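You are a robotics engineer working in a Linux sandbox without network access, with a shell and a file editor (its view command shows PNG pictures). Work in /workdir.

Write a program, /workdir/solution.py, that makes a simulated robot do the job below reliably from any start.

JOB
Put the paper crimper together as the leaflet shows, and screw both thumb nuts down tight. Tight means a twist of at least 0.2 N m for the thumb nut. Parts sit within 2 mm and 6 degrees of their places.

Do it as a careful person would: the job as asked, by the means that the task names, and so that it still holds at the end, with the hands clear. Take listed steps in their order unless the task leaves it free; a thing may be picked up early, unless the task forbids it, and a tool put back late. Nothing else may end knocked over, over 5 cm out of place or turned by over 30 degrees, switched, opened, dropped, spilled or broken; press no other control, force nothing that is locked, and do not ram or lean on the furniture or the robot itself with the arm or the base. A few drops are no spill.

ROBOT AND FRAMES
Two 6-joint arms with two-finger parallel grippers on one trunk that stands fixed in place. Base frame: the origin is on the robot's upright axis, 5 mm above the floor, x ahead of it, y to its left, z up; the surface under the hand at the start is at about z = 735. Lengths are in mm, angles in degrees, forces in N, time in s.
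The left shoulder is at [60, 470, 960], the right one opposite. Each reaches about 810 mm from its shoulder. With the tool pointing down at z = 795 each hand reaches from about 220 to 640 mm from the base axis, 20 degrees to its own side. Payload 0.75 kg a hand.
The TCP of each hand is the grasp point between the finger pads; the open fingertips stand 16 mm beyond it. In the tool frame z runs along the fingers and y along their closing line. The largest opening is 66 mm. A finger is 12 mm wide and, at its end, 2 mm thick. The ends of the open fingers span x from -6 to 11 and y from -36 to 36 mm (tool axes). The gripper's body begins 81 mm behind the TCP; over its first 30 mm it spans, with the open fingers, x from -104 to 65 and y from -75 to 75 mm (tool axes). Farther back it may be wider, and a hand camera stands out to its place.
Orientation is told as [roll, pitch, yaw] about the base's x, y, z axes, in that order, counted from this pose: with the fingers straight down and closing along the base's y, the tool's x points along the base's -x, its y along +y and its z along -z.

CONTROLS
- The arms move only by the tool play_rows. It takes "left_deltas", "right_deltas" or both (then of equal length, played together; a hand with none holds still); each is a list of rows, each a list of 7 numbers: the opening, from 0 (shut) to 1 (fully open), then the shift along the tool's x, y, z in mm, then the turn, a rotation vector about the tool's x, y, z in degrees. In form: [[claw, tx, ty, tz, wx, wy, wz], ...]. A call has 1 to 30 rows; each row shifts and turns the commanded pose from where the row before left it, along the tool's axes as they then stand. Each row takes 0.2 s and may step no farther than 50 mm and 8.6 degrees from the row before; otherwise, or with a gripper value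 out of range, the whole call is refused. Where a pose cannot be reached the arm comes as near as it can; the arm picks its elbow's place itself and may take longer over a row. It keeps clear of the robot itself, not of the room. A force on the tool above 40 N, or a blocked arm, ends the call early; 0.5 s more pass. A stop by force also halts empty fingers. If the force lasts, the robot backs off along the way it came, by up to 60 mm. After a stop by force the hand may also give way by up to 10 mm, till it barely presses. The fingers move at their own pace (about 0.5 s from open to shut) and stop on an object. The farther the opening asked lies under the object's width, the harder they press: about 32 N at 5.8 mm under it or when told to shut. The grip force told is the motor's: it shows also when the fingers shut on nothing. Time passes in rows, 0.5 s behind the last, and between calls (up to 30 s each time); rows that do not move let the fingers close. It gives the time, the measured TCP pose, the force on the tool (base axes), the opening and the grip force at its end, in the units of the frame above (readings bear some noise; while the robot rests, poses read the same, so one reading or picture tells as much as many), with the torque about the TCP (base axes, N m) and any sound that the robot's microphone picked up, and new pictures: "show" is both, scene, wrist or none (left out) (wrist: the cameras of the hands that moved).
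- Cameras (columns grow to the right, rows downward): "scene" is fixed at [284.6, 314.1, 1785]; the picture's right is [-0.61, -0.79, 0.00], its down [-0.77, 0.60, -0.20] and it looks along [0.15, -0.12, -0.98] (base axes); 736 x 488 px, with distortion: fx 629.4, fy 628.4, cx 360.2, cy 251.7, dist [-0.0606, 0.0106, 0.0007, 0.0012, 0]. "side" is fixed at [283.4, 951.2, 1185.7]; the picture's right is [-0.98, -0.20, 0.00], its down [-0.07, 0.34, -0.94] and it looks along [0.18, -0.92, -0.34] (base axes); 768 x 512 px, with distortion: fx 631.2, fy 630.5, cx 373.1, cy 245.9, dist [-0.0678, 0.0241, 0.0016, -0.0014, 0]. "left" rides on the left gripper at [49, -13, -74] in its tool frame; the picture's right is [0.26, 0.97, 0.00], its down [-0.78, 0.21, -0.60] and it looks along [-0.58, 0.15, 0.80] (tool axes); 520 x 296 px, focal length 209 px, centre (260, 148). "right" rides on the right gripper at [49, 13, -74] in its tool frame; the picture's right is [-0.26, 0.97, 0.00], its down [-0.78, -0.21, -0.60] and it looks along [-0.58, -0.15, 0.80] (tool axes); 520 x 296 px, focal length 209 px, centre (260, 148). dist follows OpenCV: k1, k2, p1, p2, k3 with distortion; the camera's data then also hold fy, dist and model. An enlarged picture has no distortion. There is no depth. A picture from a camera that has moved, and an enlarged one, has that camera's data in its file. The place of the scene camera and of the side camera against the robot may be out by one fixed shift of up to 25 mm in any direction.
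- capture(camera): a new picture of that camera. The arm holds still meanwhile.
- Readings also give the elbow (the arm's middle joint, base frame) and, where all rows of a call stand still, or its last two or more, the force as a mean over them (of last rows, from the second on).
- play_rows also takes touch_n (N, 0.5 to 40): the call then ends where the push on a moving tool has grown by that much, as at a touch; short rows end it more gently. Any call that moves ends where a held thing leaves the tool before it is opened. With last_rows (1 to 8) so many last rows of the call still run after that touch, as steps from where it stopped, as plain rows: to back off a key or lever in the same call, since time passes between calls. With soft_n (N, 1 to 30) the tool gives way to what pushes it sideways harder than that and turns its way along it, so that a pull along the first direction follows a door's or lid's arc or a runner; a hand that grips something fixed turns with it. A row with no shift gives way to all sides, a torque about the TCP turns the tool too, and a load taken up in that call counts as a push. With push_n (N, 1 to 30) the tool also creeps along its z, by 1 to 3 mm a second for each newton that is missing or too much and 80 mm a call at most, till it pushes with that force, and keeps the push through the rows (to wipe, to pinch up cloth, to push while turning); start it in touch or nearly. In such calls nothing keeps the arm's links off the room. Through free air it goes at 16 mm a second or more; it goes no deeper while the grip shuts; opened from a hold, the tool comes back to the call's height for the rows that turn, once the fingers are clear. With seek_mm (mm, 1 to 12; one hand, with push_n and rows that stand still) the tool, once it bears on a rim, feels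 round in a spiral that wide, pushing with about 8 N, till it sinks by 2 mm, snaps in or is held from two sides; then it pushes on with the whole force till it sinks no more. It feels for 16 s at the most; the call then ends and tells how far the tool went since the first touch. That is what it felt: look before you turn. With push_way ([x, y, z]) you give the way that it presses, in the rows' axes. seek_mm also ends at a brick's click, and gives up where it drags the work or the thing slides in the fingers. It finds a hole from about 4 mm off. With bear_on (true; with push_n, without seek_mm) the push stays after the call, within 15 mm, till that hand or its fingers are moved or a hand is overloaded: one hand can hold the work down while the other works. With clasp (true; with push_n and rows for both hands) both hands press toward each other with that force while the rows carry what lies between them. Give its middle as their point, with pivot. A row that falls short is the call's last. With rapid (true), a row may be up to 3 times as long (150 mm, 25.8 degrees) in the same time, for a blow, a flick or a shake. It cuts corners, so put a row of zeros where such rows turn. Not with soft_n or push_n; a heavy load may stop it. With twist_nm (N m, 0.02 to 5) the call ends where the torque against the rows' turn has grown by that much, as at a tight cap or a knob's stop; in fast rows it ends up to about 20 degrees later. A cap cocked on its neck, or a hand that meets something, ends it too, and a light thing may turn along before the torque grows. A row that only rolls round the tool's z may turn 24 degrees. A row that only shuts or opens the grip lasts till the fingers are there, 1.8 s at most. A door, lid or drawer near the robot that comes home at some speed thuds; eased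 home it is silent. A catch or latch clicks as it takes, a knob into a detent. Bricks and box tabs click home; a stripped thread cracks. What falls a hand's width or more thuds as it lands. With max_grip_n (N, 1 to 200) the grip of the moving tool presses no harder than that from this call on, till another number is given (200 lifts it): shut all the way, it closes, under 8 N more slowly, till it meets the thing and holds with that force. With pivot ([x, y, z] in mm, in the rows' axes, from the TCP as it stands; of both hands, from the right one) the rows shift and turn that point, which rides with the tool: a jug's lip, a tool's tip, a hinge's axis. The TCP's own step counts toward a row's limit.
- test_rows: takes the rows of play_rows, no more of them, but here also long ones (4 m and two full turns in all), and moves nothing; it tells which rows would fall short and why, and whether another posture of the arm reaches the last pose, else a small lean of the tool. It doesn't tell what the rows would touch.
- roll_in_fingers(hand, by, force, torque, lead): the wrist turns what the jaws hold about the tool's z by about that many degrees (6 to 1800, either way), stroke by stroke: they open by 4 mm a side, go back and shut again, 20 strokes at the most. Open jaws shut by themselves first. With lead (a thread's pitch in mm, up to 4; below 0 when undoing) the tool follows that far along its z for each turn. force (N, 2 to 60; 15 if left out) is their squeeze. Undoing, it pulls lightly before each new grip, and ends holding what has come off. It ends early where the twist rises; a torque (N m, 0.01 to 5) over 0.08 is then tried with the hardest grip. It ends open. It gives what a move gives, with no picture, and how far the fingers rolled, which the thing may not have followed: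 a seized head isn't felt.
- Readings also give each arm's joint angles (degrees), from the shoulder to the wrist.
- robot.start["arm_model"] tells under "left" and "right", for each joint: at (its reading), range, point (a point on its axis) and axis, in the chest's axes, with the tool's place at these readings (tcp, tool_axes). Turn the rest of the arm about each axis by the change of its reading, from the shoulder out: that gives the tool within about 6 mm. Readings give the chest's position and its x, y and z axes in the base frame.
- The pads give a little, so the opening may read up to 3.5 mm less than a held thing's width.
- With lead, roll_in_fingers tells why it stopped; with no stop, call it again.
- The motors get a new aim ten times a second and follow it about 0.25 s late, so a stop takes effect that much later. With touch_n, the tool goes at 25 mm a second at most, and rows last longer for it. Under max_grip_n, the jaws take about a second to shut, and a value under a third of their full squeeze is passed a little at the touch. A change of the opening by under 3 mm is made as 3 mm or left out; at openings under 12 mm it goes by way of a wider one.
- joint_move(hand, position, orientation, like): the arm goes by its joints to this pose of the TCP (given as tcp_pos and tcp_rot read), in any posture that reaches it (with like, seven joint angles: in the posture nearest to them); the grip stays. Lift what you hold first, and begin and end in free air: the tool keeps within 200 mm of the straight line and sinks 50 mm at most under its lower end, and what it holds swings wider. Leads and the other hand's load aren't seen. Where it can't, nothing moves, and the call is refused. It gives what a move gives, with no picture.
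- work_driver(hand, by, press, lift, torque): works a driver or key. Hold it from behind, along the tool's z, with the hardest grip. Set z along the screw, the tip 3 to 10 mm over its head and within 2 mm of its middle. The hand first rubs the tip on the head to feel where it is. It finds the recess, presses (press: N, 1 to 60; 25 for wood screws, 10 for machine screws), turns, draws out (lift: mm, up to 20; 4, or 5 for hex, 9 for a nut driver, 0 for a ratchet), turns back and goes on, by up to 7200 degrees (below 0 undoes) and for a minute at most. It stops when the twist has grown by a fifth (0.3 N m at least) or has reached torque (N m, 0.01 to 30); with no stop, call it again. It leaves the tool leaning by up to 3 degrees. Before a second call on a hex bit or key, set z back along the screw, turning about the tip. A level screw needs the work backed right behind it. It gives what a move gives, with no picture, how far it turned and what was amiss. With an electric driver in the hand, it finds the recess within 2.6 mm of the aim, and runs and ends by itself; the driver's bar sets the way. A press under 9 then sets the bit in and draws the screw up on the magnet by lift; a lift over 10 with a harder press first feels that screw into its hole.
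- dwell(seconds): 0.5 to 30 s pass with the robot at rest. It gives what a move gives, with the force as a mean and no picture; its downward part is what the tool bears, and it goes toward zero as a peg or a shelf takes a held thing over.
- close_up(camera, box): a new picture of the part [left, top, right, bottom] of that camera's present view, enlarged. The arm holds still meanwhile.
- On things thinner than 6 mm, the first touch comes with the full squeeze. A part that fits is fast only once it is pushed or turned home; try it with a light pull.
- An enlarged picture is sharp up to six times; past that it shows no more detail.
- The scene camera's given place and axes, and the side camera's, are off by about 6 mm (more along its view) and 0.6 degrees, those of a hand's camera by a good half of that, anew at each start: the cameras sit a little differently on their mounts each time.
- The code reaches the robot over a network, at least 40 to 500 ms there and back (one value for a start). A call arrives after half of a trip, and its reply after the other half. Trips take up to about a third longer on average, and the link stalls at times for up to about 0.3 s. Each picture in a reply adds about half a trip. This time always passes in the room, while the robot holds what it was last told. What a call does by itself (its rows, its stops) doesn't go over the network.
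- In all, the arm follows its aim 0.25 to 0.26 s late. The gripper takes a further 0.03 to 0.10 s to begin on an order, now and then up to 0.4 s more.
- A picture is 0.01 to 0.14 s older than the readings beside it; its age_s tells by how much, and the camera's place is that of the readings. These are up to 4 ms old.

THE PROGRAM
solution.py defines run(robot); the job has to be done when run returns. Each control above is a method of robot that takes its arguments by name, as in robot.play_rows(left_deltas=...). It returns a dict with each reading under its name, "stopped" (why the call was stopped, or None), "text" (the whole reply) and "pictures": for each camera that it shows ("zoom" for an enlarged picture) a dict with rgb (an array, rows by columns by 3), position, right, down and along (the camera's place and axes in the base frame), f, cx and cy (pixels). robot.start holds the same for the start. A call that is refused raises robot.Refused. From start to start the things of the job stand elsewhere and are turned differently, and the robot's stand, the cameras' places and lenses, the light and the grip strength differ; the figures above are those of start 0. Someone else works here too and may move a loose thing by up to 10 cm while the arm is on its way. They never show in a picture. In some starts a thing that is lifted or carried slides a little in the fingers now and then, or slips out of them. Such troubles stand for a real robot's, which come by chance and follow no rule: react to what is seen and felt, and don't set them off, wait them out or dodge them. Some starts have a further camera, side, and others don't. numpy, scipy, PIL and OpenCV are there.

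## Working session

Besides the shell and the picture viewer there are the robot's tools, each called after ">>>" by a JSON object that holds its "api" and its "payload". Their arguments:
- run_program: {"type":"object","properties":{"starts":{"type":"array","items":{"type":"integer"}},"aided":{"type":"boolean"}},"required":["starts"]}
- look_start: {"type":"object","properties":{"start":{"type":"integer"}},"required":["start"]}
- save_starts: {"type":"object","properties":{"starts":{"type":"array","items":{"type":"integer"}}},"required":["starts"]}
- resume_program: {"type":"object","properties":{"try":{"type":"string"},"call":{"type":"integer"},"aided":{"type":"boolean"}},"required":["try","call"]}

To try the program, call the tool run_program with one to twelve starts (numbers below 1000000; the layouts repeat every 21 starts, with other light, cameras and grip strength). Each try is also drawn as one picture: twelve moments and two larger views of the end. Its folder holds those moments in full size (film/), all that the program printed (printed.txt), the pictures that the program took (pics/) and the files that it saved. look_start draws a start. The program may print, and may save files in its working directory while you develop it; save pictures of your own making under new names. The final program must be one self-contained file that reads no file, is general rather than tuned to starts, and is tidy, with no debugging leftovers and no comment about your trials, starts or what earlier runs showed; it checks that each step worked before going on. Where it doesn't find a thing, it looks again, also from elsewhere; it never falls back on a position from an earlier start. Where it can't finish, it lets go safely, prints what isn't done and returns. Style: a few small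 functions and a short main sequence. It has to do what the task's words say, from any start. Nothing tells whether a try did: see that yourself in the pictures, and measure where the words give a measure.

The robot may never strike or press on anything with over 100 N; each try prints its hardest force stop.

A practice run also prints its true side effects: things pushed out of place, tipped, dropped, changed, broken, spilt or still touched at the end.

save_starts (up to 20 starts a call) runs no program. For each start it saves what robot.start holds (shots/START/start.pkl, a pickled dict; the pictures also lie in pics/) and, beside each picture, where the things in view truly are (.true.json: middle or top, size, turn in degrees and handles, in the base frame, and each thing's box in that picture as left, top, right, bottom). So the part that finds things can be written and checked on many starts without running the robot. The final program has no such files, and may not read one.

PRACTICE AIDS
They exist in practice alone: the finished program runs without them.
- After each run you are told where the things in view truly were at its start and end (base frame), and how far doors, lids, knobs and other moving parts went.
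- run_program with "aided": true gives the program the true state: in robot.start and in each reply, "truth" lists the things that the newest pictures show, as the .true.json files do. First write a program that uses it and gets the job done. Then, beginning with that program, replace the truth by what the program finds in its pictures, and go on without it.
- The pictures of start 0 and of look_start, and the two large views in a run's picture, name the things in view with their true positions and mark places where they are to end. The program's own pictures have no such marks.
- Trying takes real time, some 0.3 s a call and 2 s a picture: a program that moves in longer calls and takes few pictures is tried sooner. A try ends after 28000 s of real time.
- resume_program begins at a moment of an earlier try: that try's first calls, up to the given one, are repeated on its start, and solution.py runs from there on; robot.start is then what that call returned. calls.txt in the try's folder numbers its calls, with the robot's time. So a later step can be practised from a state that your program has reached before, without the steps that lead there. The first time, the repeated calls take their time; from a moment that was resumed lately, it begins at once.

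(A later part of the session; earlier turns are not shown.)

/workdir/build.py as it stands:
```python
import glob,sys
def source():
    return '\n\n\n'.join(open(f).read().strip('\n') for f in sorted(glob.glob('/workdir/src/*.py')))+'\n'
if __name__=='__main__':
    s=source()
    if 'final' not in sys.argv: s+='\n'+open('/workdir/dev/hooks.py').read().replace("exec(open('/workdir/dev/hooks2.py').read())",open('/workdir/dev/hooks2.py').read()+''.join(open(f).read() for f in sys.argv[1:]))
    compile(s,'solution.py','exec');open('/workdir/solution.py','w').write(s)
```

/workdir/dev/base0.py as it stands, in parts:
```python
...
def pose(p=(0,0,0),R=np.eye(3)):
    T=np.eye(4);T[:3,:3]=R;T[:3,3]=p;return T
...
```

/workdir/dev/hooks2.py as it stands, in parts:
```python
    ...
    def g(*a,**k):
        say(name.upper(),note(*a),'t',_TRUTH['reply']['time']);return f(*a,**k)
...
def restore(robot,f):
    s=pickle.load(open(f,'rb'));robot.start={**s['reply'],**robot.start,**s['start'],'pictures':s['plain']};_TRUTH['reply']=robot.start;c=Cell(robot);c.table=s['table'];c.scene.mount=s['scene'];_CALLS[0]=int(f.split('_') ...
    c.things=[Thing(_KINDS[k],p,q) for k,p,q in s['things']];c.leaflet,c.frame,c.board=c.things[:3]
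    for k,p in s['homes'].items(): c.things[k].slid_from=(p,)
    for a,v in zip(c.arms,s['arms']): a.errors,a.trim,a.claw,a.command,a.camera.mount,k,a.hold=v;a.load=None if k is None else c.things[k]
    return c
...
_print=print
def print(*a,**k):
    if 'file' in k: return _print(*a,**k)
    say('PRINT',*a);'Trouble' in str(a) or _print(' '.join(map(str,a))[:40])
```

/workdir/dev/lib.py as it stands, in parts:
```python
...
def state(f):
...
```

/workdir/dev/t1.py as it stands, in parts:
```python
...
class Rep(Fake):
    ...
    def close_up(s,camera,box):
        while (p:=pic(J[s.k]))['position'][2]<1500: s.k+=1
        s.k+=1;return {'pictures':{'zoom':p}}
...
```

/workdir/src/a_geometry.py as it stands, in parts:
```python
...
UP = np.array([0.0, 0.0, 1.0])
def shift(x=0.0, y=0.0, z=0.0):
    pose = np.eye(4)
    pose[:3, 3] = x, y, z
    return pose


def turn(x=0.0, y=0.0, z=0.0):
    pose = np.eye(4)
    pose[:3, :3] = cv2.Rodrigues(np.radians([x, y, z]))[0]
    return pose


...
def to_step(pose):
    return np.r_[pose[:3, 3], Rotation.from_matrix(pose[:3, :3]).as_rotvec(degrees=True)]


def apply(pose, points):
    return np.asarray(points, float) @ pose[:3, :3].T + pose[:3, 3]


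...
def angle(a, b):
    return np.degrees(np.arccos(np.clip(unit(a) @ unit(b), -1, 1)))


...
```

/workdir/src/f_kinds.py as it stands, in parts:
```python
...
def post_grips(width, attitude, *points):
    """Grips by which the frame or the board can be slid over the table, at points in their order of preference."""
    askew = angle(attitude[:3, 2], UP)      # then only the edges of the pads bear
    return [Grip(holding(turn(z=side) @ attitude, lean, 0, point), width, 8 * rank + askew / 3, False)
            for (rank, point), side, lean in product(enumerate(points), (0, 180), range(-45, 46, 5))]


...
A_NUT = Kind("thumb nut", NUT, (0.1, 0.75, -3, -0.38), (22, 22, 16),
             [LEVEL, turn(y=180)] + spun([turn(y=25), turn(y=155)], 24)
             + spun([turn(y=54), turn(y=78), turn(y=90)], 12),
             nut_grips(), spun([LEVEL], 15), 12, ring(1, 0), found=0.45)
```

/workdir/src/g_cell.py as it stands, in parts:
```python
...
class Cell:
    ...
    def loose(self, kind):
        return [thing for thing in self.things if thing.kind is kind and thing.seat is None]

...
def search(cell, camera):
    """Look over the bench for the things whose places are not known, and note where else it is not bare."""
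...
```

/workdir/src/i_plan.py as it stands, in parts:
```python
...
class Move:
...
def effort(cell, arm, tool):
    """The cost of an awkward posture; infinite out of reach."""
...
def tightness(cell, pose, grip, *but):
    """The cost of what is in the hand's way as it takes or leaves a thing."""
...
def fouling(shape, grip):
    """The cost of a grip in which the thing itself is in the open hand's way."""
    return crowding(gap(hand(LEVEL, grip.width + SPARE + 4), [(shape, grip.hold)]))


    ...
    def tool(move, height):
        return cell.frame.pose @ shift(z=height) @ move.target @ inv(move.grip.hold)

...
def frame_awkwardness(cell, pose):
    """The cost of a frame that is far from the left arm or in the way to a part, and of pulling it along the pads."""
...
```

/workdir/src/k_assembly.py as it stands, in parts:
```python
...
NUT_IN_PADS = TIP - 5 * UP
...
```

View /workdir/runs/058_start387/film.png

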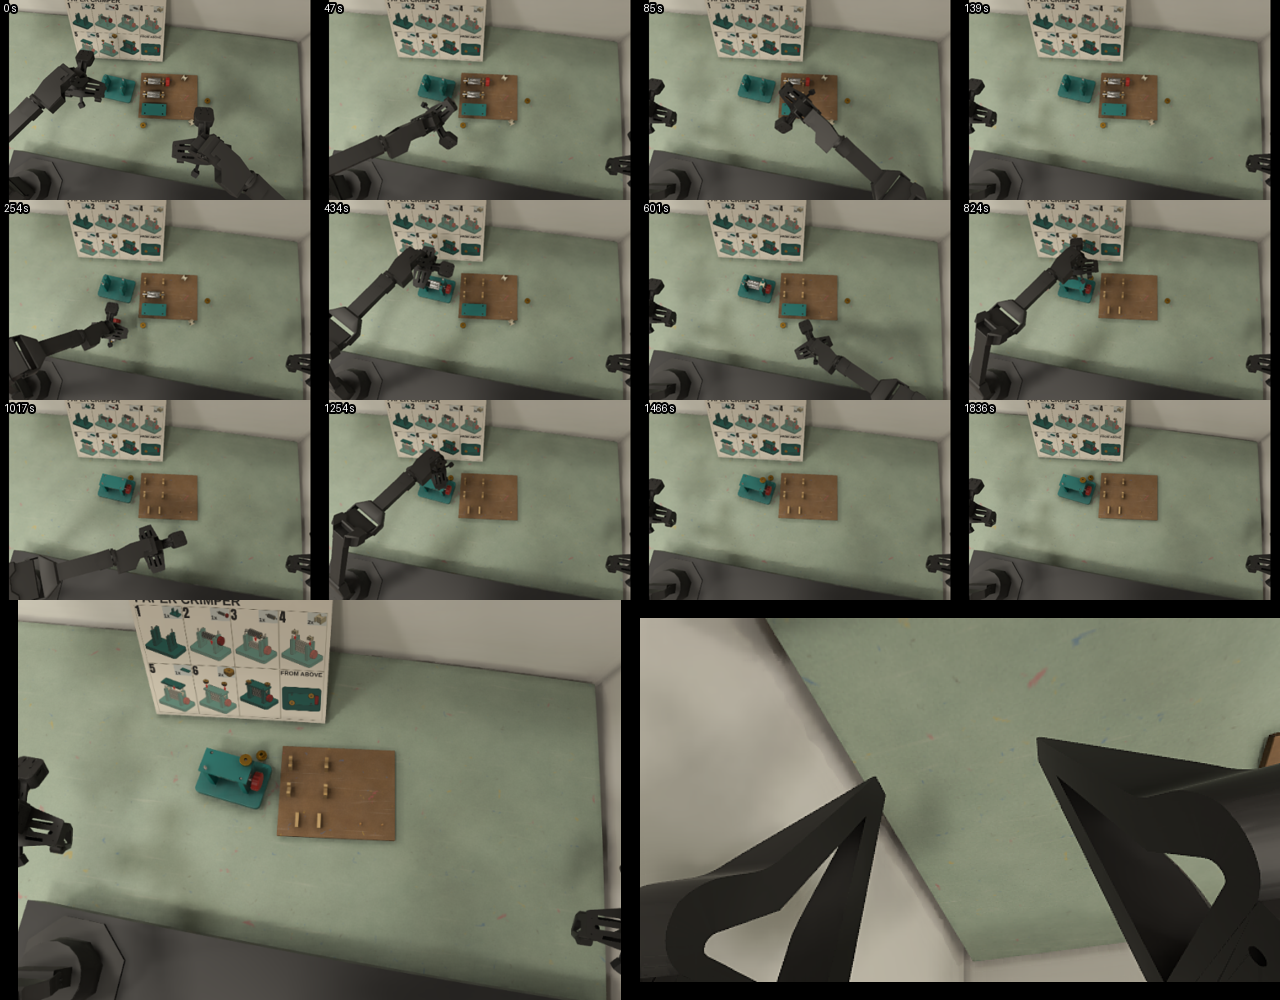

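```bash
cd /workdir && sed -n '109,160p' runs/058_start387/log.txt | grep -v "leaflet\|parts board:" | cut -c1-200
```

```text
[392] STEP fasten  t 727.0
[396]   examine nut d195 0.76 moved [ 1.   0.2  0.5  0.7  0.3 -1.1] 
[396] PICK thumb nut: [382.2 104.6 746.6] yaw -1.3 tilt 0.8 | left lean 1 w 26 cost 2 final True t 733.4
[400]   take_hold nut d196 0.75 moved [-0.  -0.   0.1 -0.2 -0.2 -0.6] 
[403]   take_hold nut d197 0.82 moved [ 0.2 -0.1  0.4 -0.  -0.  -0.9] 
[408] INSERT open 24.8 slip [-0.4  0.4  0.8  0.2  0.2  0. ] t 756.8
[409]   check_hold nut d199 0.80 moved [-0.2  0.1 -0.2  0.4  0.3 -0.4] 
[413]   check_hold nut d201 0.83 moved [ 0.  -0.   0.1 -0.  -0.1  0.2] HELD in frame [ 40.1  19.1 147.7] yaw 90.4 tilt 0.0
[415]   sight_frame frame d202 0.83 moved [-0.8  0.4 -0.3  0.4  0.   0.1] HELD in frame [ 40.1  19.3 137.9  -0.3   0.3  89.9] F [ 1.4 -0.9  4.2]
[416]   check_hold nut d204 0.84 moved [-0.   0.   0.  -0.1  0.1 -0.2] HELD in frame [ 40.   19.3 137.9] yaw 89.6 tilt 0.5
[419]   check_hold nut d206 0.85 moved [ 0.  -0.   0.  -0.2 -0.1  0. ] HELD in frame [ 39.9  18.8 122.2] yaw 90.1 tilt 0.2
[423]   check_seat nut d207 0.84 moved [ 0.3 -0.2  3.3  0.5  0.5 -0.8] in frame [ 40.2  19.3 120.3] yaw 89.2 tilt 0.7
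[427]   screw_down nut d208 0.85 moved [ 0.4  0.1  0.2 -0.3 -0.4 -0. ] in frame [ 40.1  19.7 120.6] yaw 89.2 tilt 0.2
[429]   grip_nut nut d209 0.86 moved [-0.2  0.1 -0.  -0.1 -0.2  0. ] in frame [ 40.   19.5 120.5] yaw 89.2 tilt 0.1
[431]   grip_nut nut d210 0.86 moved [ 0.1  0.  -0.  -0.1 -0.1  0.2] in frame [ 40.   19.6 120.5] yaw 89.4 tilt 0.2
[433]   grip_nut nut d211 0.86 moved [ 0.3 -0.1  0.1 -0.1 -0.1  0.1] in frame [ 40.1  19.9 120.6] yaw 89.5 tilt 0.3
[453] STROKE 20 4 3 1 7 1 5 0 1 5 2 2 0 5 6 1 0 grip 32.8
[454]   sight FAILED thumb nut dbg 212 0.25
[454] PRINT Trouble: the thumb nut is not where it was expected
[454] RECOVER  t 828.3
[466] search scene 5.1s
[466]    frame: [533.  258.4 737.4] yaw -94.0 tilt 0.0
[466]    thumb nut: [ 542.1 -169.2  746.1] yaw -0.2 tilt 0.0
[469]   examine frame d221 0.79 moved [ 1.8 -0.   0.9  0.3 -0.2  0.1] 
[470]   sight FAILED thumb nut dbg 222 0.18
[473] search left 0.1s
[473]    thumb nut: MISSING
[478] search right 2.4s
[478]    thumb nut: MISSING
[482] search left 0.1s
[482]    thumb nut: MISSING
[486] search right 0.1s
[486]    thumb nut: MISSING
[489] search right 0.1s
[489]    thumb nut: MISSING
[493] search left 0.1s
[493]    thumb nut: MISSING
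[498] search right 2.5s
[498]    thumb nut: MISSING
[502] search left 0.1s
[502]    thumb nut: MISSING
[506] search right 0.1s
[506]    thumb nut: MISSING
[509] search right 0.1s
[509]    thumb nut: MISSING
[513] search left 0.1s
[513]    thumb nut: MISSING
[518] search right 2.7s
[518]    thumb nut: MISSING
[522] search left 0.1s
```

```bash
cd /workdir/dev && cat cards.py; python cards.py 058_start387:207,209,210,211,212,291; grep -h -B4 "STROKE 20" ../runs/058_start38[0-6]/log.txt | grep -A30 screw_down | cut -c1-150 | head -24; cat ../src/c_models.py | sed -n 1,47p
```

```text
from lib import *
ims=[]
for a in sys.argv[1:]:
    r,ns=a.split(':')
    for n in ns.split(','):
        d=load(glob.glob(f'/workdir/runs/{r}/dbg/{int(n):03d}_*.pkl')[0]);ims.append(card(d,text=f"{r[9:]} {n} {d['score']:.2f} {d['by']}",w=480))
while len(ims)%3: ims.append(ims[0]*0)
cv2.imwrite('/workdir/v/a.png',np.vstack([np.hstack(ims[k:k+3]) for k in range(0,len(ims),3)]))
[373]   screw_down nut d194 0.86 moved [ 0.5 -0.2  0.7 -0.4 -0.4 -0.2] in frame [ 39.6  18.6 121.3] yaw 150.0 tilt 0.4
[375]   grip_nut nut d195 0.88 moved [-0.  -0.1 -0.2 -0.2 -0.1 -0.5] in frame [ 39.6  18.7 121.2] yaw 149.5 tilt 0.5
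[377]   grip_nut nut d196 0.84 moved [-0.2  0.3 -0.1  0.   0.2 -0.5] in frame [ 39.6  18.4 121. ] yaw 149.1 tilt 0.5
[397] STROKE 20 5 7 6 13 3 3 13 8 7 6 1 4 5 6 1 6 grip 33.3
[398]   grip_nut nut d197 0.84 moved [ 0.  -0.  -0.9  0.1 -0.  -0.7] in frame [ 39.6  18.4 120.1] yaw 148.4 tilt 0.3
[400]   grip_nut nut d198 0.85 moved [ 0.  -0.1  0.  -0.1  0.  -0.4] in frame [ 39.7  18.4 120.1] yaw 148.0 tilt 0.4
[420] STROKE 20 8 6 11 7 7 8 10 5 8 10 2 3 6 9 10 6 grip 32.6
[421]   grip_nut nut d199 0.86 moved [-1.7  0.7 -1.   0.1  0.2 -0.7] in frame [ 40.7  17.  119.2] yaw 147.3 tilt 0.4
[423]   grip_nut nut d200 0.85 moved [-0.1  0.4  0.1 -0.2 -0.  -0.9] in frame [ 40.6  16.6 119.3] yaw 146.4 tilt 0.5
[425]   grip_nut nut d201 0.86 moved [ 0.1  0.   0.  -0.2  0.1 -0.4] in frame [ 40.5  16.6 119.3] yaw 146.0 tilt 0.7
[445] STROKE 20 6 6 8 6 9 7 5 3 9 6 4 4 8 9 7 3 grip 32.9
[446]   grip_nut nut d202 0.86 moved [ 0.2 -0.2 -1.1  0.2 -0.1 -0.2] in frame [ 40.5  16.9 118.2] yaw 145.8 tilt 0.5
[448]   grip_nut nut d203 0.86 moved [-0.3  0.   0.1 -0.1  0.1  0.1] in frame [ 40.8  16.7 118.3] yaw 145.9 tilt 0.6
[468] STROKE 20 8 5 8 6 4 3 8 7 4 7 3 2 5 3 3 8 grip 33.3
[469]   grip_nut nut d204 0.87 moved [ 0.1 -0.2 -0.8  0.2  0.  -0.4] in frame [ 40.7  16.9 117.5] yaw 145.5 tilt 0.4
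[471]   grip_nut nut d205 0.86 moved [-0.1  0.1  0.  -0.2  0.   0.1] in frame [ 40.8  16.8 117.5] yaw 145.5 tilt 0.6
[473]   grip_nut nut d206 0.86 moved [ 0.   0.  -0.3 -0.   0.   0.1] in frame [ 40.7  16.8 117.2] yaw 145.6 tilt 0.6
[493] STROKE 20 6 4 3 7 4 9 4 6 3 4 8 5 9 4 3 4 grip 32.6
[494]   grip_nut nut d207 0.86 moved [-0.3  0.1 -0.8  0.1 -0.  -0.1] in frame [ 40.9  16.6 116.5] yaw 145.6 tilt 0.5
[496]   grip_nut nut d208 0.85 moved [ 0.2  0.1  0.2 -0.1 -0.1 -0.3] in frame [ 40.8  16.6 116.7] yaw 145.3 tilt 0.6
[516] STROKE 20 6 5 6 6 13 4 7 8 9 9 7 5 3 4 7 4 grip 32.8
[517]   grip_nut nut d209 0.86 moved [-0.1  0.1 -1.   0.1  0.1  1.1] in frame [ 40.8  16.4 115.7] yaw 146.4 tilt 0.5
[519]   grip_nut nut d210 0.85 moved [-0.   0.  -0.2  0.   0.1  0.4] in frame [ 40.8  16.4 115.5] yaw 146.8 tilt 0.6
[521]   grip_nut nut d211 0.85 moved [-0.1 -0.2  0.2 -0.  -0.   0.1] in frame [ 41.   16.5 115.8] yaw 146.9 tilt 0.6
# ---------------------------------------------------------------- the parts and the gripper

POST_TOP = 98.0
STUDS = [(40.0, 19.0), (-40.0, -19.0)]
THREAD = 6.0
TIP = np.array([3.15, 0.0, 16.0])
FULL_OPENING = 66.0


def frame_shape():
    bodies = [np.vstack([lathe([(12, 0.7), (12, 16.6), (10.8, 17.9)], x, y)
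                         for x, y in product((-67.8, 67.8), (-42.8, 42.8))])]
    for x, y in STUDS:
        xs = (x - 6, x + 6)
        bodies += [np.vstack([box(xs, (5.33 * s, 28 * s), (17.9, 94)), box(xs, (7.3 * s, 28 * s), [POST_TOP])])
                   for s in (-1, 1)]
        bodies += [box(xs, (-5.33, 5.33), (17.9, 42)),
                   lathe([(3, POST_TOP), (3, 116.8), (1.8, 118)], x, y),
                   lathe([(2.85, POST_TOP), (2.85, 102.8), (2, 104)], x, -y)]
    return Shape(bodies, 1.0)


def roller_shape(knob):
    bodies = [spindle([(13.9, -29.3), (14.8, -28.4), (14.8, 28.4), (13.9, 29.3)])]
    for s in (-1, 1):
        bodies += [spindle([(6.4, 29.3 * s), (6.4, 32.3 * s), (5.35, 33.3 * s)]),
                   spindle([(5, 33.3 * s), (5, 54 if knob and s > 0 else 50 * s)])]
    return Shape(bodies + knob * [spindle([(19.3, 54), (20.8, 55.5), (20.8, 69.5), (19.3, 71)])], 1.0,
                 rough=0.5, shiny=True)


def block_shape():
    web = np.vstack([box((-6.4, 6.4), (-5, 5), (-6.7, 8)), box((-6.4, 6.4), (-4, 4), [-8])])
    flanges = [np.vstack([box((6.4 * s, 9.83 * s), (-11, 11), (-2.5, 8)), box((7.55 * s, 9.83 * s), (-11, 11), [-4.9])])
               for s in (-1, 1)]
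    return Shape([web] + flanges, 0.5)


def plate_shape(z=0.0, under=()):
    rims = [(ring(3.35, z + 4 * s, x, y), UP * s) for x, y, s in product((-40, 40), (-19, 19), (-1, 1))]
    return Shape([box((-55, 55), (-27, 27), (z - 4, z + 4)), *under], 0.8, rims)


def nut_shape():
    bodies = [lathe([(12.03, 8), (13.1, 7), (13.1, -1), (12.03, -2)]), lathe([(7, -2), (7, -8)])]
    return Shape(bodies, 0.5, [(ring(3.25, 8), UP), (ring(3.25, -8), -UP), (ring(4.1, -8), -UP)], rough=0.25)
```

View /workdir/v/a.png

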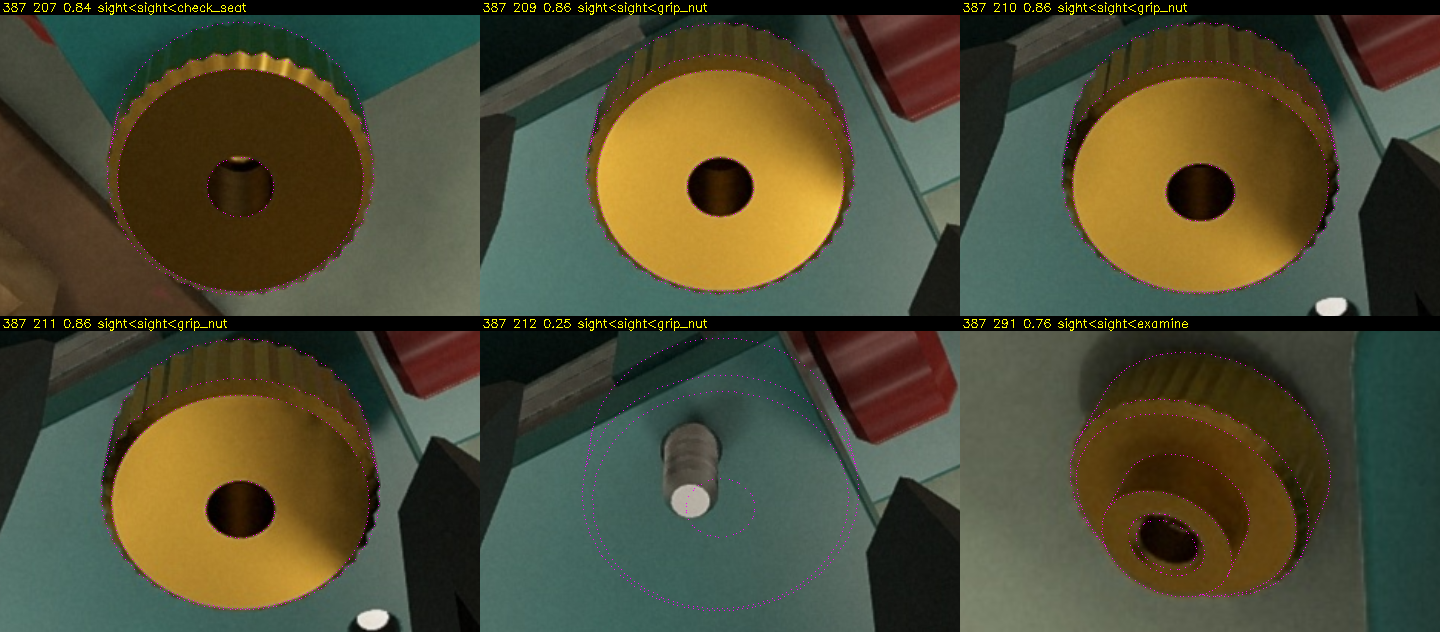

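```bash
cd /workdir && cat dev/x_res.py; cat dev/hooks.py | cut -c1-240; sed -n '392,394p;424,456p' runs/058_start387/calls.txt | tr '\n' ';'
```

```text
def run(robot):
    import glob
    n=os.getcwd().split('start')[-1];run_,call,step=_RES[n]
    cell=restore(robot,f'/workdir/runs/{run_}_start{n}/state_{call}.pkl')
    for a in cell.arms: a.command=a.joints;a.claw=1.0 if a.opening>60 else 0.0
    _PRE(cell);recover(cell)
    to_do=list(JOB)[step:]
    while to_do and persist(cell,*JOB[to_do[0]]): to_do.pop(0)
    recover(cell);print('left',to_do)
_PRE=lambda c:0
_RES={'325':('050',239,1)}
# dev-only instrumentation, appended to the built program
import os,pickle,time as _time,sys
np.set_printoptions(precision=1,suppress=True,linewidth=170)
os.makedirs('dbg',exist_ok=True);_N=[0];_CALLS=[0];_TRUTH={};_LOG=open('log.txt','w')
def say(*a): print(f'[{_CALLS[0]}]',*a,file=_LOG,flush=True)
_NAMES={id(v):k for k,v in list(globals().items()) if isinstance(v,Shape)};_NAMES.update({id(v):f'FINGERS[{k}]' for k,v in FINGERS.items()})
def _dump(view,shape,guesses,span,blockers,slack,pose,score):
    _N[0]+=1;name=f'dbg/{_N[0]:03d}_{_NAMES.get(id(shape),"x")}'
    if not hasattr(view,'file'): view.file=name+'.jpg';cv2.imwrite(view.file,view.rgb[:,:,::-1],[1,95])
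    pickle.dump(dict(file=view.file,f=view.f,c=view.centre+.5,cam=view.pose,shape=_NAMES.get(id(shape)),guesses=guesses,span=span,slack=slack,blockers=[(_NAMES.get(id(s)),p) for s,p in blockers],pose=pose,score=score,call=_CALLS[0],truth=_T
_match=match
def match(view,shape,guesses,span,blockers=(),slack=(10,10),plane=LEVEL):
    r=_match(view,shape,guesses,span,blockers,slack,plane);_dump(view,shape,guesses,span,blockers,(slack,plane),*r);return r
class _Spy:
    def __init__(s,r): s._r=r;s.start=r.start;s.Refused=r.Refused;s._t(r.start)
    def _t(s,rep):
        if rep.get('truth'): _TRUTH['now']=rep['truth']
        if 'left_tcp_pos' in rep: _TRUTH['reply']=rep
    def __getattr__(s,n):
        def f(**k):
            rep=getattr(s._r,n)(**k);_CALLS[0]+=1;s._t(rep)
            if rep.get('stopped') or n=='roll_in_fingers' or 'sound' in rep['text'] or 'out of reach' in rep['text']: say(n,'STOP',rep.get('stopped'),'|',' / '.join(l for l in rep['text'].split('\n') if not l.startswith(('left_','right_','c
            return rep
        return f
def desc(p): return f'{p[:3,3]} yaw {heading(p[:,0]):.1f} tilt {angle(p[:3,2],UP):.1f}'
def versus(thing,pose=None):
    pose=thing.pose if pose is None else pose
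    if pose is None: return f'{thing.kind.name}: MISSING'
    c=apply(pose,np.mean(thing.kind.shape.bounds,axis=0));T=[t for t in _TRUTH.get('now',[]) if t['name'].endswith(thing.kind.name)]
    if not T: return f'{thing.kind.name}: {desc(pose)}'
    t=min(T,key=lambda t:norm(c-t['centre']));return f"{thing.kind.name}: {desc(pose)} err {c-t['centre']} true yaw {t['yaw']} tilt {t['tilt']}"
_search=search
def search(cell,camera):
    t=_time.process_time();miss=[x for x in cell.things if x.pose is None];_search(cell,camera);say('search',camera.name,f'{_time.process_time()-t:.1f}s')
    for x in miss: say('  ',versus(x))
_cal=calibrate_scene
def calibrate_scene(cell,k):
    m=cell.scene.mount;_cal(cell,k);say('cal L',cell.left.errors,'R',cell.right.errors,'table',round(cell.table,1),'scene',to_step(inv(m)@cell.scene.mount))
exec(open('/workdir/dev/hooks2.py').read())
_run=run
def run(robot):
    try: _run(_Spy(robot))
    except BaseException:
        import traceback;say(traceback.format_exc()[-900:]);print('CRASH',repr(sys.exc_info()[1]))
    finally: say('cpu',round(_time.process_time(),1))
392 727.0 s close_up;393 729.3 s play_rows;394 731.0 s joint_move;424 776.9 s play_rows;425 780.0 s joint_move;426 781.8 s play_rows;427 781.8 s close_up;428 783.6 s play_rows;429 783.7 s close_up;430 786.2 s play_rows;431 786.3 s close_up;432 788.6 s play_rows;433 788.7 s close_up;434 790.4 s play_rows;435 792.0 s play_rows;436 793.6 s play_rows;437 795.2 s play_rows;438 796.8 s play_rows;439 798.4 s play_rows;440 800.0 s play_rows;441 801.6 s play_rows;442 803.1 s play_rows;443 804.8 s play_rows;444 806.3 s play_rows;445 807.9 s play_rows;446 809.5 s play_rows;447 811.1 s play_rows;448 812.7 s play_rows;449 814.3 s play_rows;450 815.9 s play_rows;451 817.5 s play_rows;452 824.1 s play_rows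;453 828.3 s play_rows;454 828.4 s close_up;455 830.1 s play_rows;456 832.1 s play_rows;
```

```bash
cd /workdir && cat > dev/x_peek.py <<'E'
def run(robot):
    cell=restore(robot,'/workdir/runs/058_start387/state_392.pkl');a=cell.left;F=inv(cell.frame.pose)
    _print('pad',to_step(F@a.tool@shift(*NUT_IN_PADS))[:3],'lean',angle(-a.tool[:3,2],UP),'open',a.opening,robot.start['left_contact_force'],robot.start['left_grasp_force'],a.joints)
    r=robot.capture(camera='left');cv2.imwrite('l.png',r['pictures']['left']['rgb'][:,:,::-1])
    r=robot.close_up(camera='left',box=[160,60,360,200]);cv2.imwrite('z.png',r['pictures']['zoom']['rgb'][:,:,::-1])
    for t in r['truth']:
        if 'nut' in t['name'] or 'plate' in t['name']: _print(t['name'],apply(F,t['centre']),t['tilt'])
E
python build.py dev/x_peek.py
```

```text
(no output)
```

>>> {"api": "resume_program", "payload": {"try": "058_start387", "call": 450, "aided": true}}

```text
start 387: the program ran to its end; ended at 816 s after 2 calls; force stops 0; side effects: crimp nut1 is still touched; picture: runs/059_start387/film.png
truly, at the start (base frame, mm): crimper frame middle [533.0, 260.0, 798.0], turned -94.0 degrees; drive roller middle [594.0, 80.0, 771.0], turned 95.0 degrees; upper roller middle [528.0, 83.0, 771.0], turned -86.0 degrees; bearing block middle [638.0, -45.0, 755.0], turned 63.0 degrees; bearing block middle [436.0, -107.0, 749.0], turned 36.0 degrees; top plate middle [461.0, 69.0, 763.0], turned -83.0 degrees; thumb nut middle [548.0, -167.0, 747.0], turned 178.0 degrees; thumb nut middle [384.0, 105.0, 747.0], turned -142.0 degrees; crimper parts board middle [542.0, 14.0, 759.0], turned -83.0 degrees; crimper leaflet middle [783.0, 290.0, 872.0], turned -84.0 degrees
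truly, at the end (base frame, mm): crimper frame middle [533.0, 260.0, 798.0], turned -93.0 degrees; drive roller middle [533.0, 249.0, 786.0], turned 177.0 degrees; upper roller middle [533.0, 259.0, 815.0], turned 177.0 degrees; bearing block middle [531.0, 220.0, 828.0], turned -93.0 degrees; bearing block middle [536.0, 300.0, 828.0], turned -93.0 degrees; top plate middle [533.0, 260.0, 841.0], turned -94.0 degrees; thumb nut middle [548.0, -167.0, 747.0], turned 178.0 degrees; thumb nut middle [551.0, 217.0, 865.0], turned -103.0 degrees; crimper parts board middle [542.0, 14.0, 759.0], turned -83.0 degrees; crimper leaflet middle [783.0, 290.0, 872.0], turned -84.0 degrees
pad [ 41.4  20.6 125.5] lean 0.38701067421879654 open 24.7 [14.2, -8.6, 3.5] 33.1 [-26.8  45.3  55.   -1.1  80.1 160.5]
top plate [ -3.7   0.3 101.5] 0
thumb nut [420.9  45.3   6.1] 0
thumb nut [ 38.1  21.1 125.5] 1
```

```bash
cd /workdir && cat > dev/firsts.py <<'E'
import re,glob,sys,numpy as np
rows=[]
for f in sorted(glob.glob('/workdir/runs/'+sys.argv[1]+'/log.txt')):
    L=open(f).read().split('\n');z=None;k=0;pend=None
    for l in L:
        if 'check_seat nut' in l: k=0;pend=None
        m=re.search(r'grip_nut nut d\d+ \S+ moved \[(.*?)\] in frame \[(.*?)\]',l)
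        if m:
            p=[float(x) for x in m.group(2).split()]
            if pend: rows.append((f.split('/')[-2],pend[0],pend[1],p[2]-pend[1],pend[2]));pend=None
            z=p[2]
        if 'STROKE 20' in l:
            tw=[int(x) for x in l.split('STROKE 20')[1].split('grip')[0].split()];k+=1
            if len(tw)==16: pend=(k,z,np.mean(tw))
for k in (1,2,3):
    d=np.array([r[3] for r in rows if r[1]==k]);print(k,len(d),np.percentile(d,[0,5,25,50,75,95,100]).round(2))
for r in rows:
    if r[3]>-0.4: print(r[0],r[1],r[2],round(r[3],1),round(r[4],1))
E
python dev/firsts.py '0[3-5]*'
```

```text
1 246 [-2.4 -1.2 -1.  -0.8 -0.7 -0.4 -0.2]
2 246 [-1.5 -1.2 -1.  -0.9 -0.7 -0.5 -0.3]
3 246 [-1.7 -1.2 -1.  -0.9 -0.7 -0.5 -0.3]
032_start113 2 119.8 -0.4 5.4
032_start113 6 116.6 -0.4 6.2
032_start113 5 117.3 -0.3 5.1
032_start119 6 116.3 -0.4 5.8
034_start123 3 118.8 -0.4 6.9
034_start136 7 115.4 -0.2 5.2
043_start1019 1 120.6 -0.4 4.9
043_start1027 1 120.4 -0.3 4.9
043_start147 2 119.3 -0.3 7.1
043_start214 5 116.3 -0.4 4.9
044_start1097 4 117.3 -0.2 3.2
044_start147 4 117.3 -0.4 4.9
044_start303 6 116.2 0.0 5.9
044_start308 3 118.8 -0.4 6.0
045_start312 4 117.8 -0.4 5.8
045_start315 4 117.8 -0.4 6.1
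050_start323 4 118.3 -0.4 5.0
050_start323 5 117.2 -0.3 4.6
050_start326 1 120.3 -0.4 5.9
052_start334 2 119.8 -0.4 6.9
053_start343 1 121.0 -0.2 2.6
053_start347 1 120.1 -0.2 5.1
053_start347 6 115.6 -0.4 4.5
053_start350 1 121.3 -0.4 4.1
053_start350 3 119.5 -0.3 5.0
054_start353 3 118.8 -0.4 2.9
057_start20 6 116.3 -0.4 5.2
057_start20 2 119.1 -0.4 5.3
057_start374 5 116.6 -0.2 7.2
057_start377 1 120.8 -0.4 6.1
057_start377 2 119.8 -0.4 5.2
057_start377 1 119.8 -0.3 6.6
058_start382 6 115.4 -0.3 5.9
058_start386 1 120.5 -0.3 2.8
058_start419 1 120.8 -0.3 5.9
```

>>> {"api": "resume_program", "payload": {"try": "058_start387", "call": 434, "aided": true}}

```text
start 387: the program ran to its end; ended at 791 s after 2 calls; force stops 0; side effects: crimp nut1 is still touched; picture: runs/060_start387/film.png
truly, at the start (base frame, mm): crimper frame middle [533.0, 260.0, 798.0], turned -94.0 degrees; drive roller middle [594.0, 80.0, 771.0], turned 95.0 degrees; upper roller middle [528.0, 83.0, 771.0], turned -86.0 degrees; bearing block middle [638.0, -45.0, 755.0], turned 63.0 degrees; bearing block middle [436.0, -107.0, 749.0], turned 36.0 degrees; top plate middle [461.0, 69.0, 763.0], turned -83.0 degrees; thumb nut middle [548.0, -167.0, 747.0], turned 178.0 degrees; thumb nut middle [384.0, 105.0, 747.0], turned -142.0 degrees; crimper parts board middle [542.0, 14.0, 759.0], turned -83.0 degrees; crimper leaflet middle [783.0, 290.0, 872.0], turned -84.0 degrees
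truly, at the end (base frame, mm): crimper frame middle [533.0, 260.0, 798.0], turned -93.0 degrees; drive roller middle [533.0, 249.0, 786.0], turned 177.0 degrees; upper roller middle [533.0, 259.0, 815.0], turned 176.0 degrees; bearing block middle [531.0, 220.0, 828.0], turned -93.0 degrees; bearing block middle [536.0, 300.0, 828.0], turned -94.0 degrees; top plate middle [533.0, 260.0, 841.0], turned -94.0 degrees; thumb nut middle [548.0, -167.0, 747.0], turned 178.0 degrees; thumb nut middle [550.0, 219.0, 861.0], turned -142.0 degrees; crimper parts board middle [542.0, 14.0, 759.0], turned -83.0 degrees; crimper leaflet middle [783.0, 290.0, 872.0], turned -84.0 degrees
pad [ 39.6  19.5 121.1] lean 0.0682430848226925 open 24.7 [-15.3, 7.8, -3.5] 32.9 [ -26.6   45.5   55.5   -0.8   79.8 -159.5]
top plate [ -3.7   0.3 101.5] 0
thumb nut [420.9  45.3   6.1] 0
thumb nut [ 36.1  20.  121.5] 0
```

```bash
cd /workdir; cd dev && cat > t387.py <<'E'
from lib import *
c=state('058_start387/state_825')
for t in c.things: print(t.kind.name,None if t.pose is None else t.pose[:3,3],t.seat is not None)
c.frame.pose=shift(529.2,256.6,737.4)@turn(z=-97)
n=c.loose(A_NUT)[0];n.pose=shift(597.9,203.8,746.2)@turn(y=180)
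print(frame_awkwardness(c,c.frame.pose),len(c.frame.kind.grips))
for a in c.arms:
    ok=[g for g in c.frame.kind.grips if effort(c,a,c.frame.pose@inv(g.hold))<np.inf]
    print(a.name,len(ok),sum(fouling(c.frame.kind.shape,g)<np.inf for g in ok),sum(tightness(c,c.frame.pose,g,c.frame)<np.inf for g in ok))
for pt in [(-40,y,z) for y in (-20,-22) for z in (30,36,45,62)]:
    G=post_grips(12,turn(z=90),pt)
    print(pt,[(round(effort(c,c.left,c.frame.pose@inv(g.hold))),np.round(fouling(c.frame.kind.shape,g)).item(),np.round(tightness(c,c.frame.pose,g,c.frame)).item()) for g in G if effort(c,c.left,c.frame.pose@inv(g.hold))<np.inf][-14:])
E
timeout 500 python t387.py; sed -n 66,70p ../src/c_models.py; sed -n 78,80p ../src/c_models.py
```

```text
leaflet [686.59 275.83 738.08] False
frame [533.55 256.37 738.66] False
parts board [537.33   9.85 738.08] False
drive roller [532.86 256.6  786.71] True
upper roller [532.42 257.7  816.52] True
thumb nut [542.9  213.07 853.96] True
thumb nut None False
bearing block [535.55 296.17 828.32] True
bearing block [530.12 216.95 827.88] True
34.94535935134695 114
left 50 0 1
right 0 0 0
(-40, -20, 30) [(2, inf, inf), (5, inf, inf), (3, inf, inf), (1, inf, inf), (0, inf, inf), (0, inf, inf), (0, inf, inf), (0, inf, inf), (0, inf, inf), (1, inf, inf), (1, inf, inf), (3, inf, 8.0), (5, inf, 4.0), (6, 2.0, 2.0)]
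(-40, -20, 36) [(2, inf, 12.0), (2, inf, inf), (3, inf, inf), (1, inf, inf), (0, inf, inf), (0, inf, inf), (0, inf, inf), (0, inf, inf), (0, inf, inf), (1, inf, inf), (1, inf, inf), (3, inf, 10.0), (5, inf, 7.0), (6, 8.0, 5.0)]
(-40, -20, 45) [(2, inf, inf), (2, inf, inf), (3, inf, inf), (1, inf, inf), (0, inf, inf), (0, inf, inf), (0, inf, inf), (0, inf, inf), (0, inf, inf), (1, inf, inf), (1, inf, inf), (2, inf, inf), (4, inf, inf), (6, inf, 11.0)]
(-40, -20, 62) [(2, inf, 10.0), (2, inf, inf), (3, inf, inf), (1, inf, inf), (0, inf, inf), (0, inf, inf), (0, inf, inf), (0, inf, inf), (0, inf, inf), (1, inf, inf), (1, inf, inf), (2, inf, 9.0), (4, inf, 5.0), (6, inf, 2.0)]
(-40, -22, 30) [(2, inf, inf), (5, inf, inf), (2, inf, inf), (1, inf, inf), (0, inf, inf), (0, inf, inf), (0, inf, inf), (0, inf, inf), (0, inf, inf), (1, inf, inf), (1, inf, 8.0), (3, inf, 2.0), (5, 10.0, 1.0), (6, 0.0, 0.0)]
(-40, -22, 36) [(2, inf, 10.0), (5, inf, inf), (2, inf, inf), (1, inf, inf), (0, inf, inf), (0, inf, inf), (0, inf, inf), (0, inf, inf), (0, inf, inf), (1, inf, inf), (1, inf, 6.0), (3, inf, 3.0), (5, inf, 2.0), (6, 2.0, 1.0)]
(-40, -22, 45) [(2, inf, 7.0), (5, inf, inf), (2, inf, inf), (1, inf, inf), (0, inf, inf), (0, inf, inf), (0, inf, inf), (0, inf, inf), (0, inf, inf), (1, inf, inf), (1, inf, 6.0), (2, inf, 5.0), (4, inf, 5.0), (6, 5.0, 4.0)]
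(-40, -22, 62) [(2, inf, 3.0), (2, inf, 7.0), (2, inf, inf), (1, inf, inf), (0, inf, inf), (0, inf, inf), (0, inf, inf), (0, inf, inf), (0, inf, inf), (1, inf, 12.0), (1, inf, 6.0), (2, inf, 2.0), (4, inf, 1.0), (6, inf, 0.0)]

FRAME, BLOCK, PLATE, NUT = frame_shape(), block_shape(), plate_shape(), nut_shape()
DRIVE_ROLLER, UPPER_ROLLER = roller_shape(knob=True), roller_shape(knob=False)
CLOSED_FRAME = plate_shape(POST_TOP + 4, FRAME.bodies)
BOARD, BOARD_AS_SUPPORT = board_shape(cradle_top=39), board_shape(cradle_top=27)
def fingers(tool, opening):
    return [(shape, tool @ shift(y=side * opening / 2)) for side, shape in FINGERS.items()]
```

```bash
cd /workdir && cat dev/mc2.py | cut -c1-260
```

```text
import os;os.environ['OPENBLAS_NUM_THREADS']='1'
from lib import *
from multiprocessing import Pool
cv2.setNumThreads(1)
D=sorted(glob.glob('/workdir/runs/03[24]_start*')+glob.glob('/workdir/runs/044_start*'))
def job(seed):
    r=np.random.default_rng(seed);d=D[seed%len(D)];k=r.integers(3);kind=[A_DRIVE_ROLLER,AN_UPPER_ROLLER,A_PLATE][k]
    S=sorted(int(f.split('_')[-1][:-4]) for f in glob.glob(d+'/state_*'));c=state(f'{d[14:]}/state_{S[[2,2,5][k]]}')
    if k==0: c.things[3].seat=None;c.things[3].pose=c.board.pose@shift(-70,59,32)
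    part=c.loose(kind)[0];home=part.pose
    if home is None: return 'x',[0],0
    for _ in range(99):
        p=standing(kind.shape,levelled(home)@shift(r.normal(0,25),r.normal(0,55))@turn(z=r.normal(0,20)),c.table)
        while gap([(kind.shape,p)],[(LEAFLET,c.leaflet.pose)])<0: p=shift(x=-1)@p
        p=c.landed(part,p,UP,130)
        if lowest(kind.shape,p)<c.table+(9.5 if k<2 else 40) and p[0,3]>225: break
    part.pose=p;seat=shift(z=[47,77,102][k]);t=time.time();out=[]
    info=f"{seed} {d[-3:]} {kind.name[:5]} {apply(inv(c.board.pose),p[:3,3]).round()} yaw {heading(p[:,0]):.0f} reach {min(a.beyond(p[:3,3],0) for a in c.arms):.0f} near {[(x.kind.name[-6:],round(g)) for x in c.things if x is not part and x.seat is None and x.
    try:
        for _ in range(7):
            m=plan(c,part,seat);out.append((round(m.cost),m.grip.width))
            if m.final: break
            part.pose=c.landed(part,m.target)
        else: out.append('LOOP')
    except Trouble: out.append('FAIL')
    return info,out,round(time.time()-t)
if __name__=='__main__':
    R=Pool(2).map(job,eval(sys.argv[1]),1)
    for r in R:
        if isinstance(r[1][-1],str): print(*r)
    print(len(R),'moves',np.bincount([len(r[1]) for r in R]),'shaft',sum(', 10)' in str(r[1]) for r in R),'time max',max(r[2] for r in R))
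```

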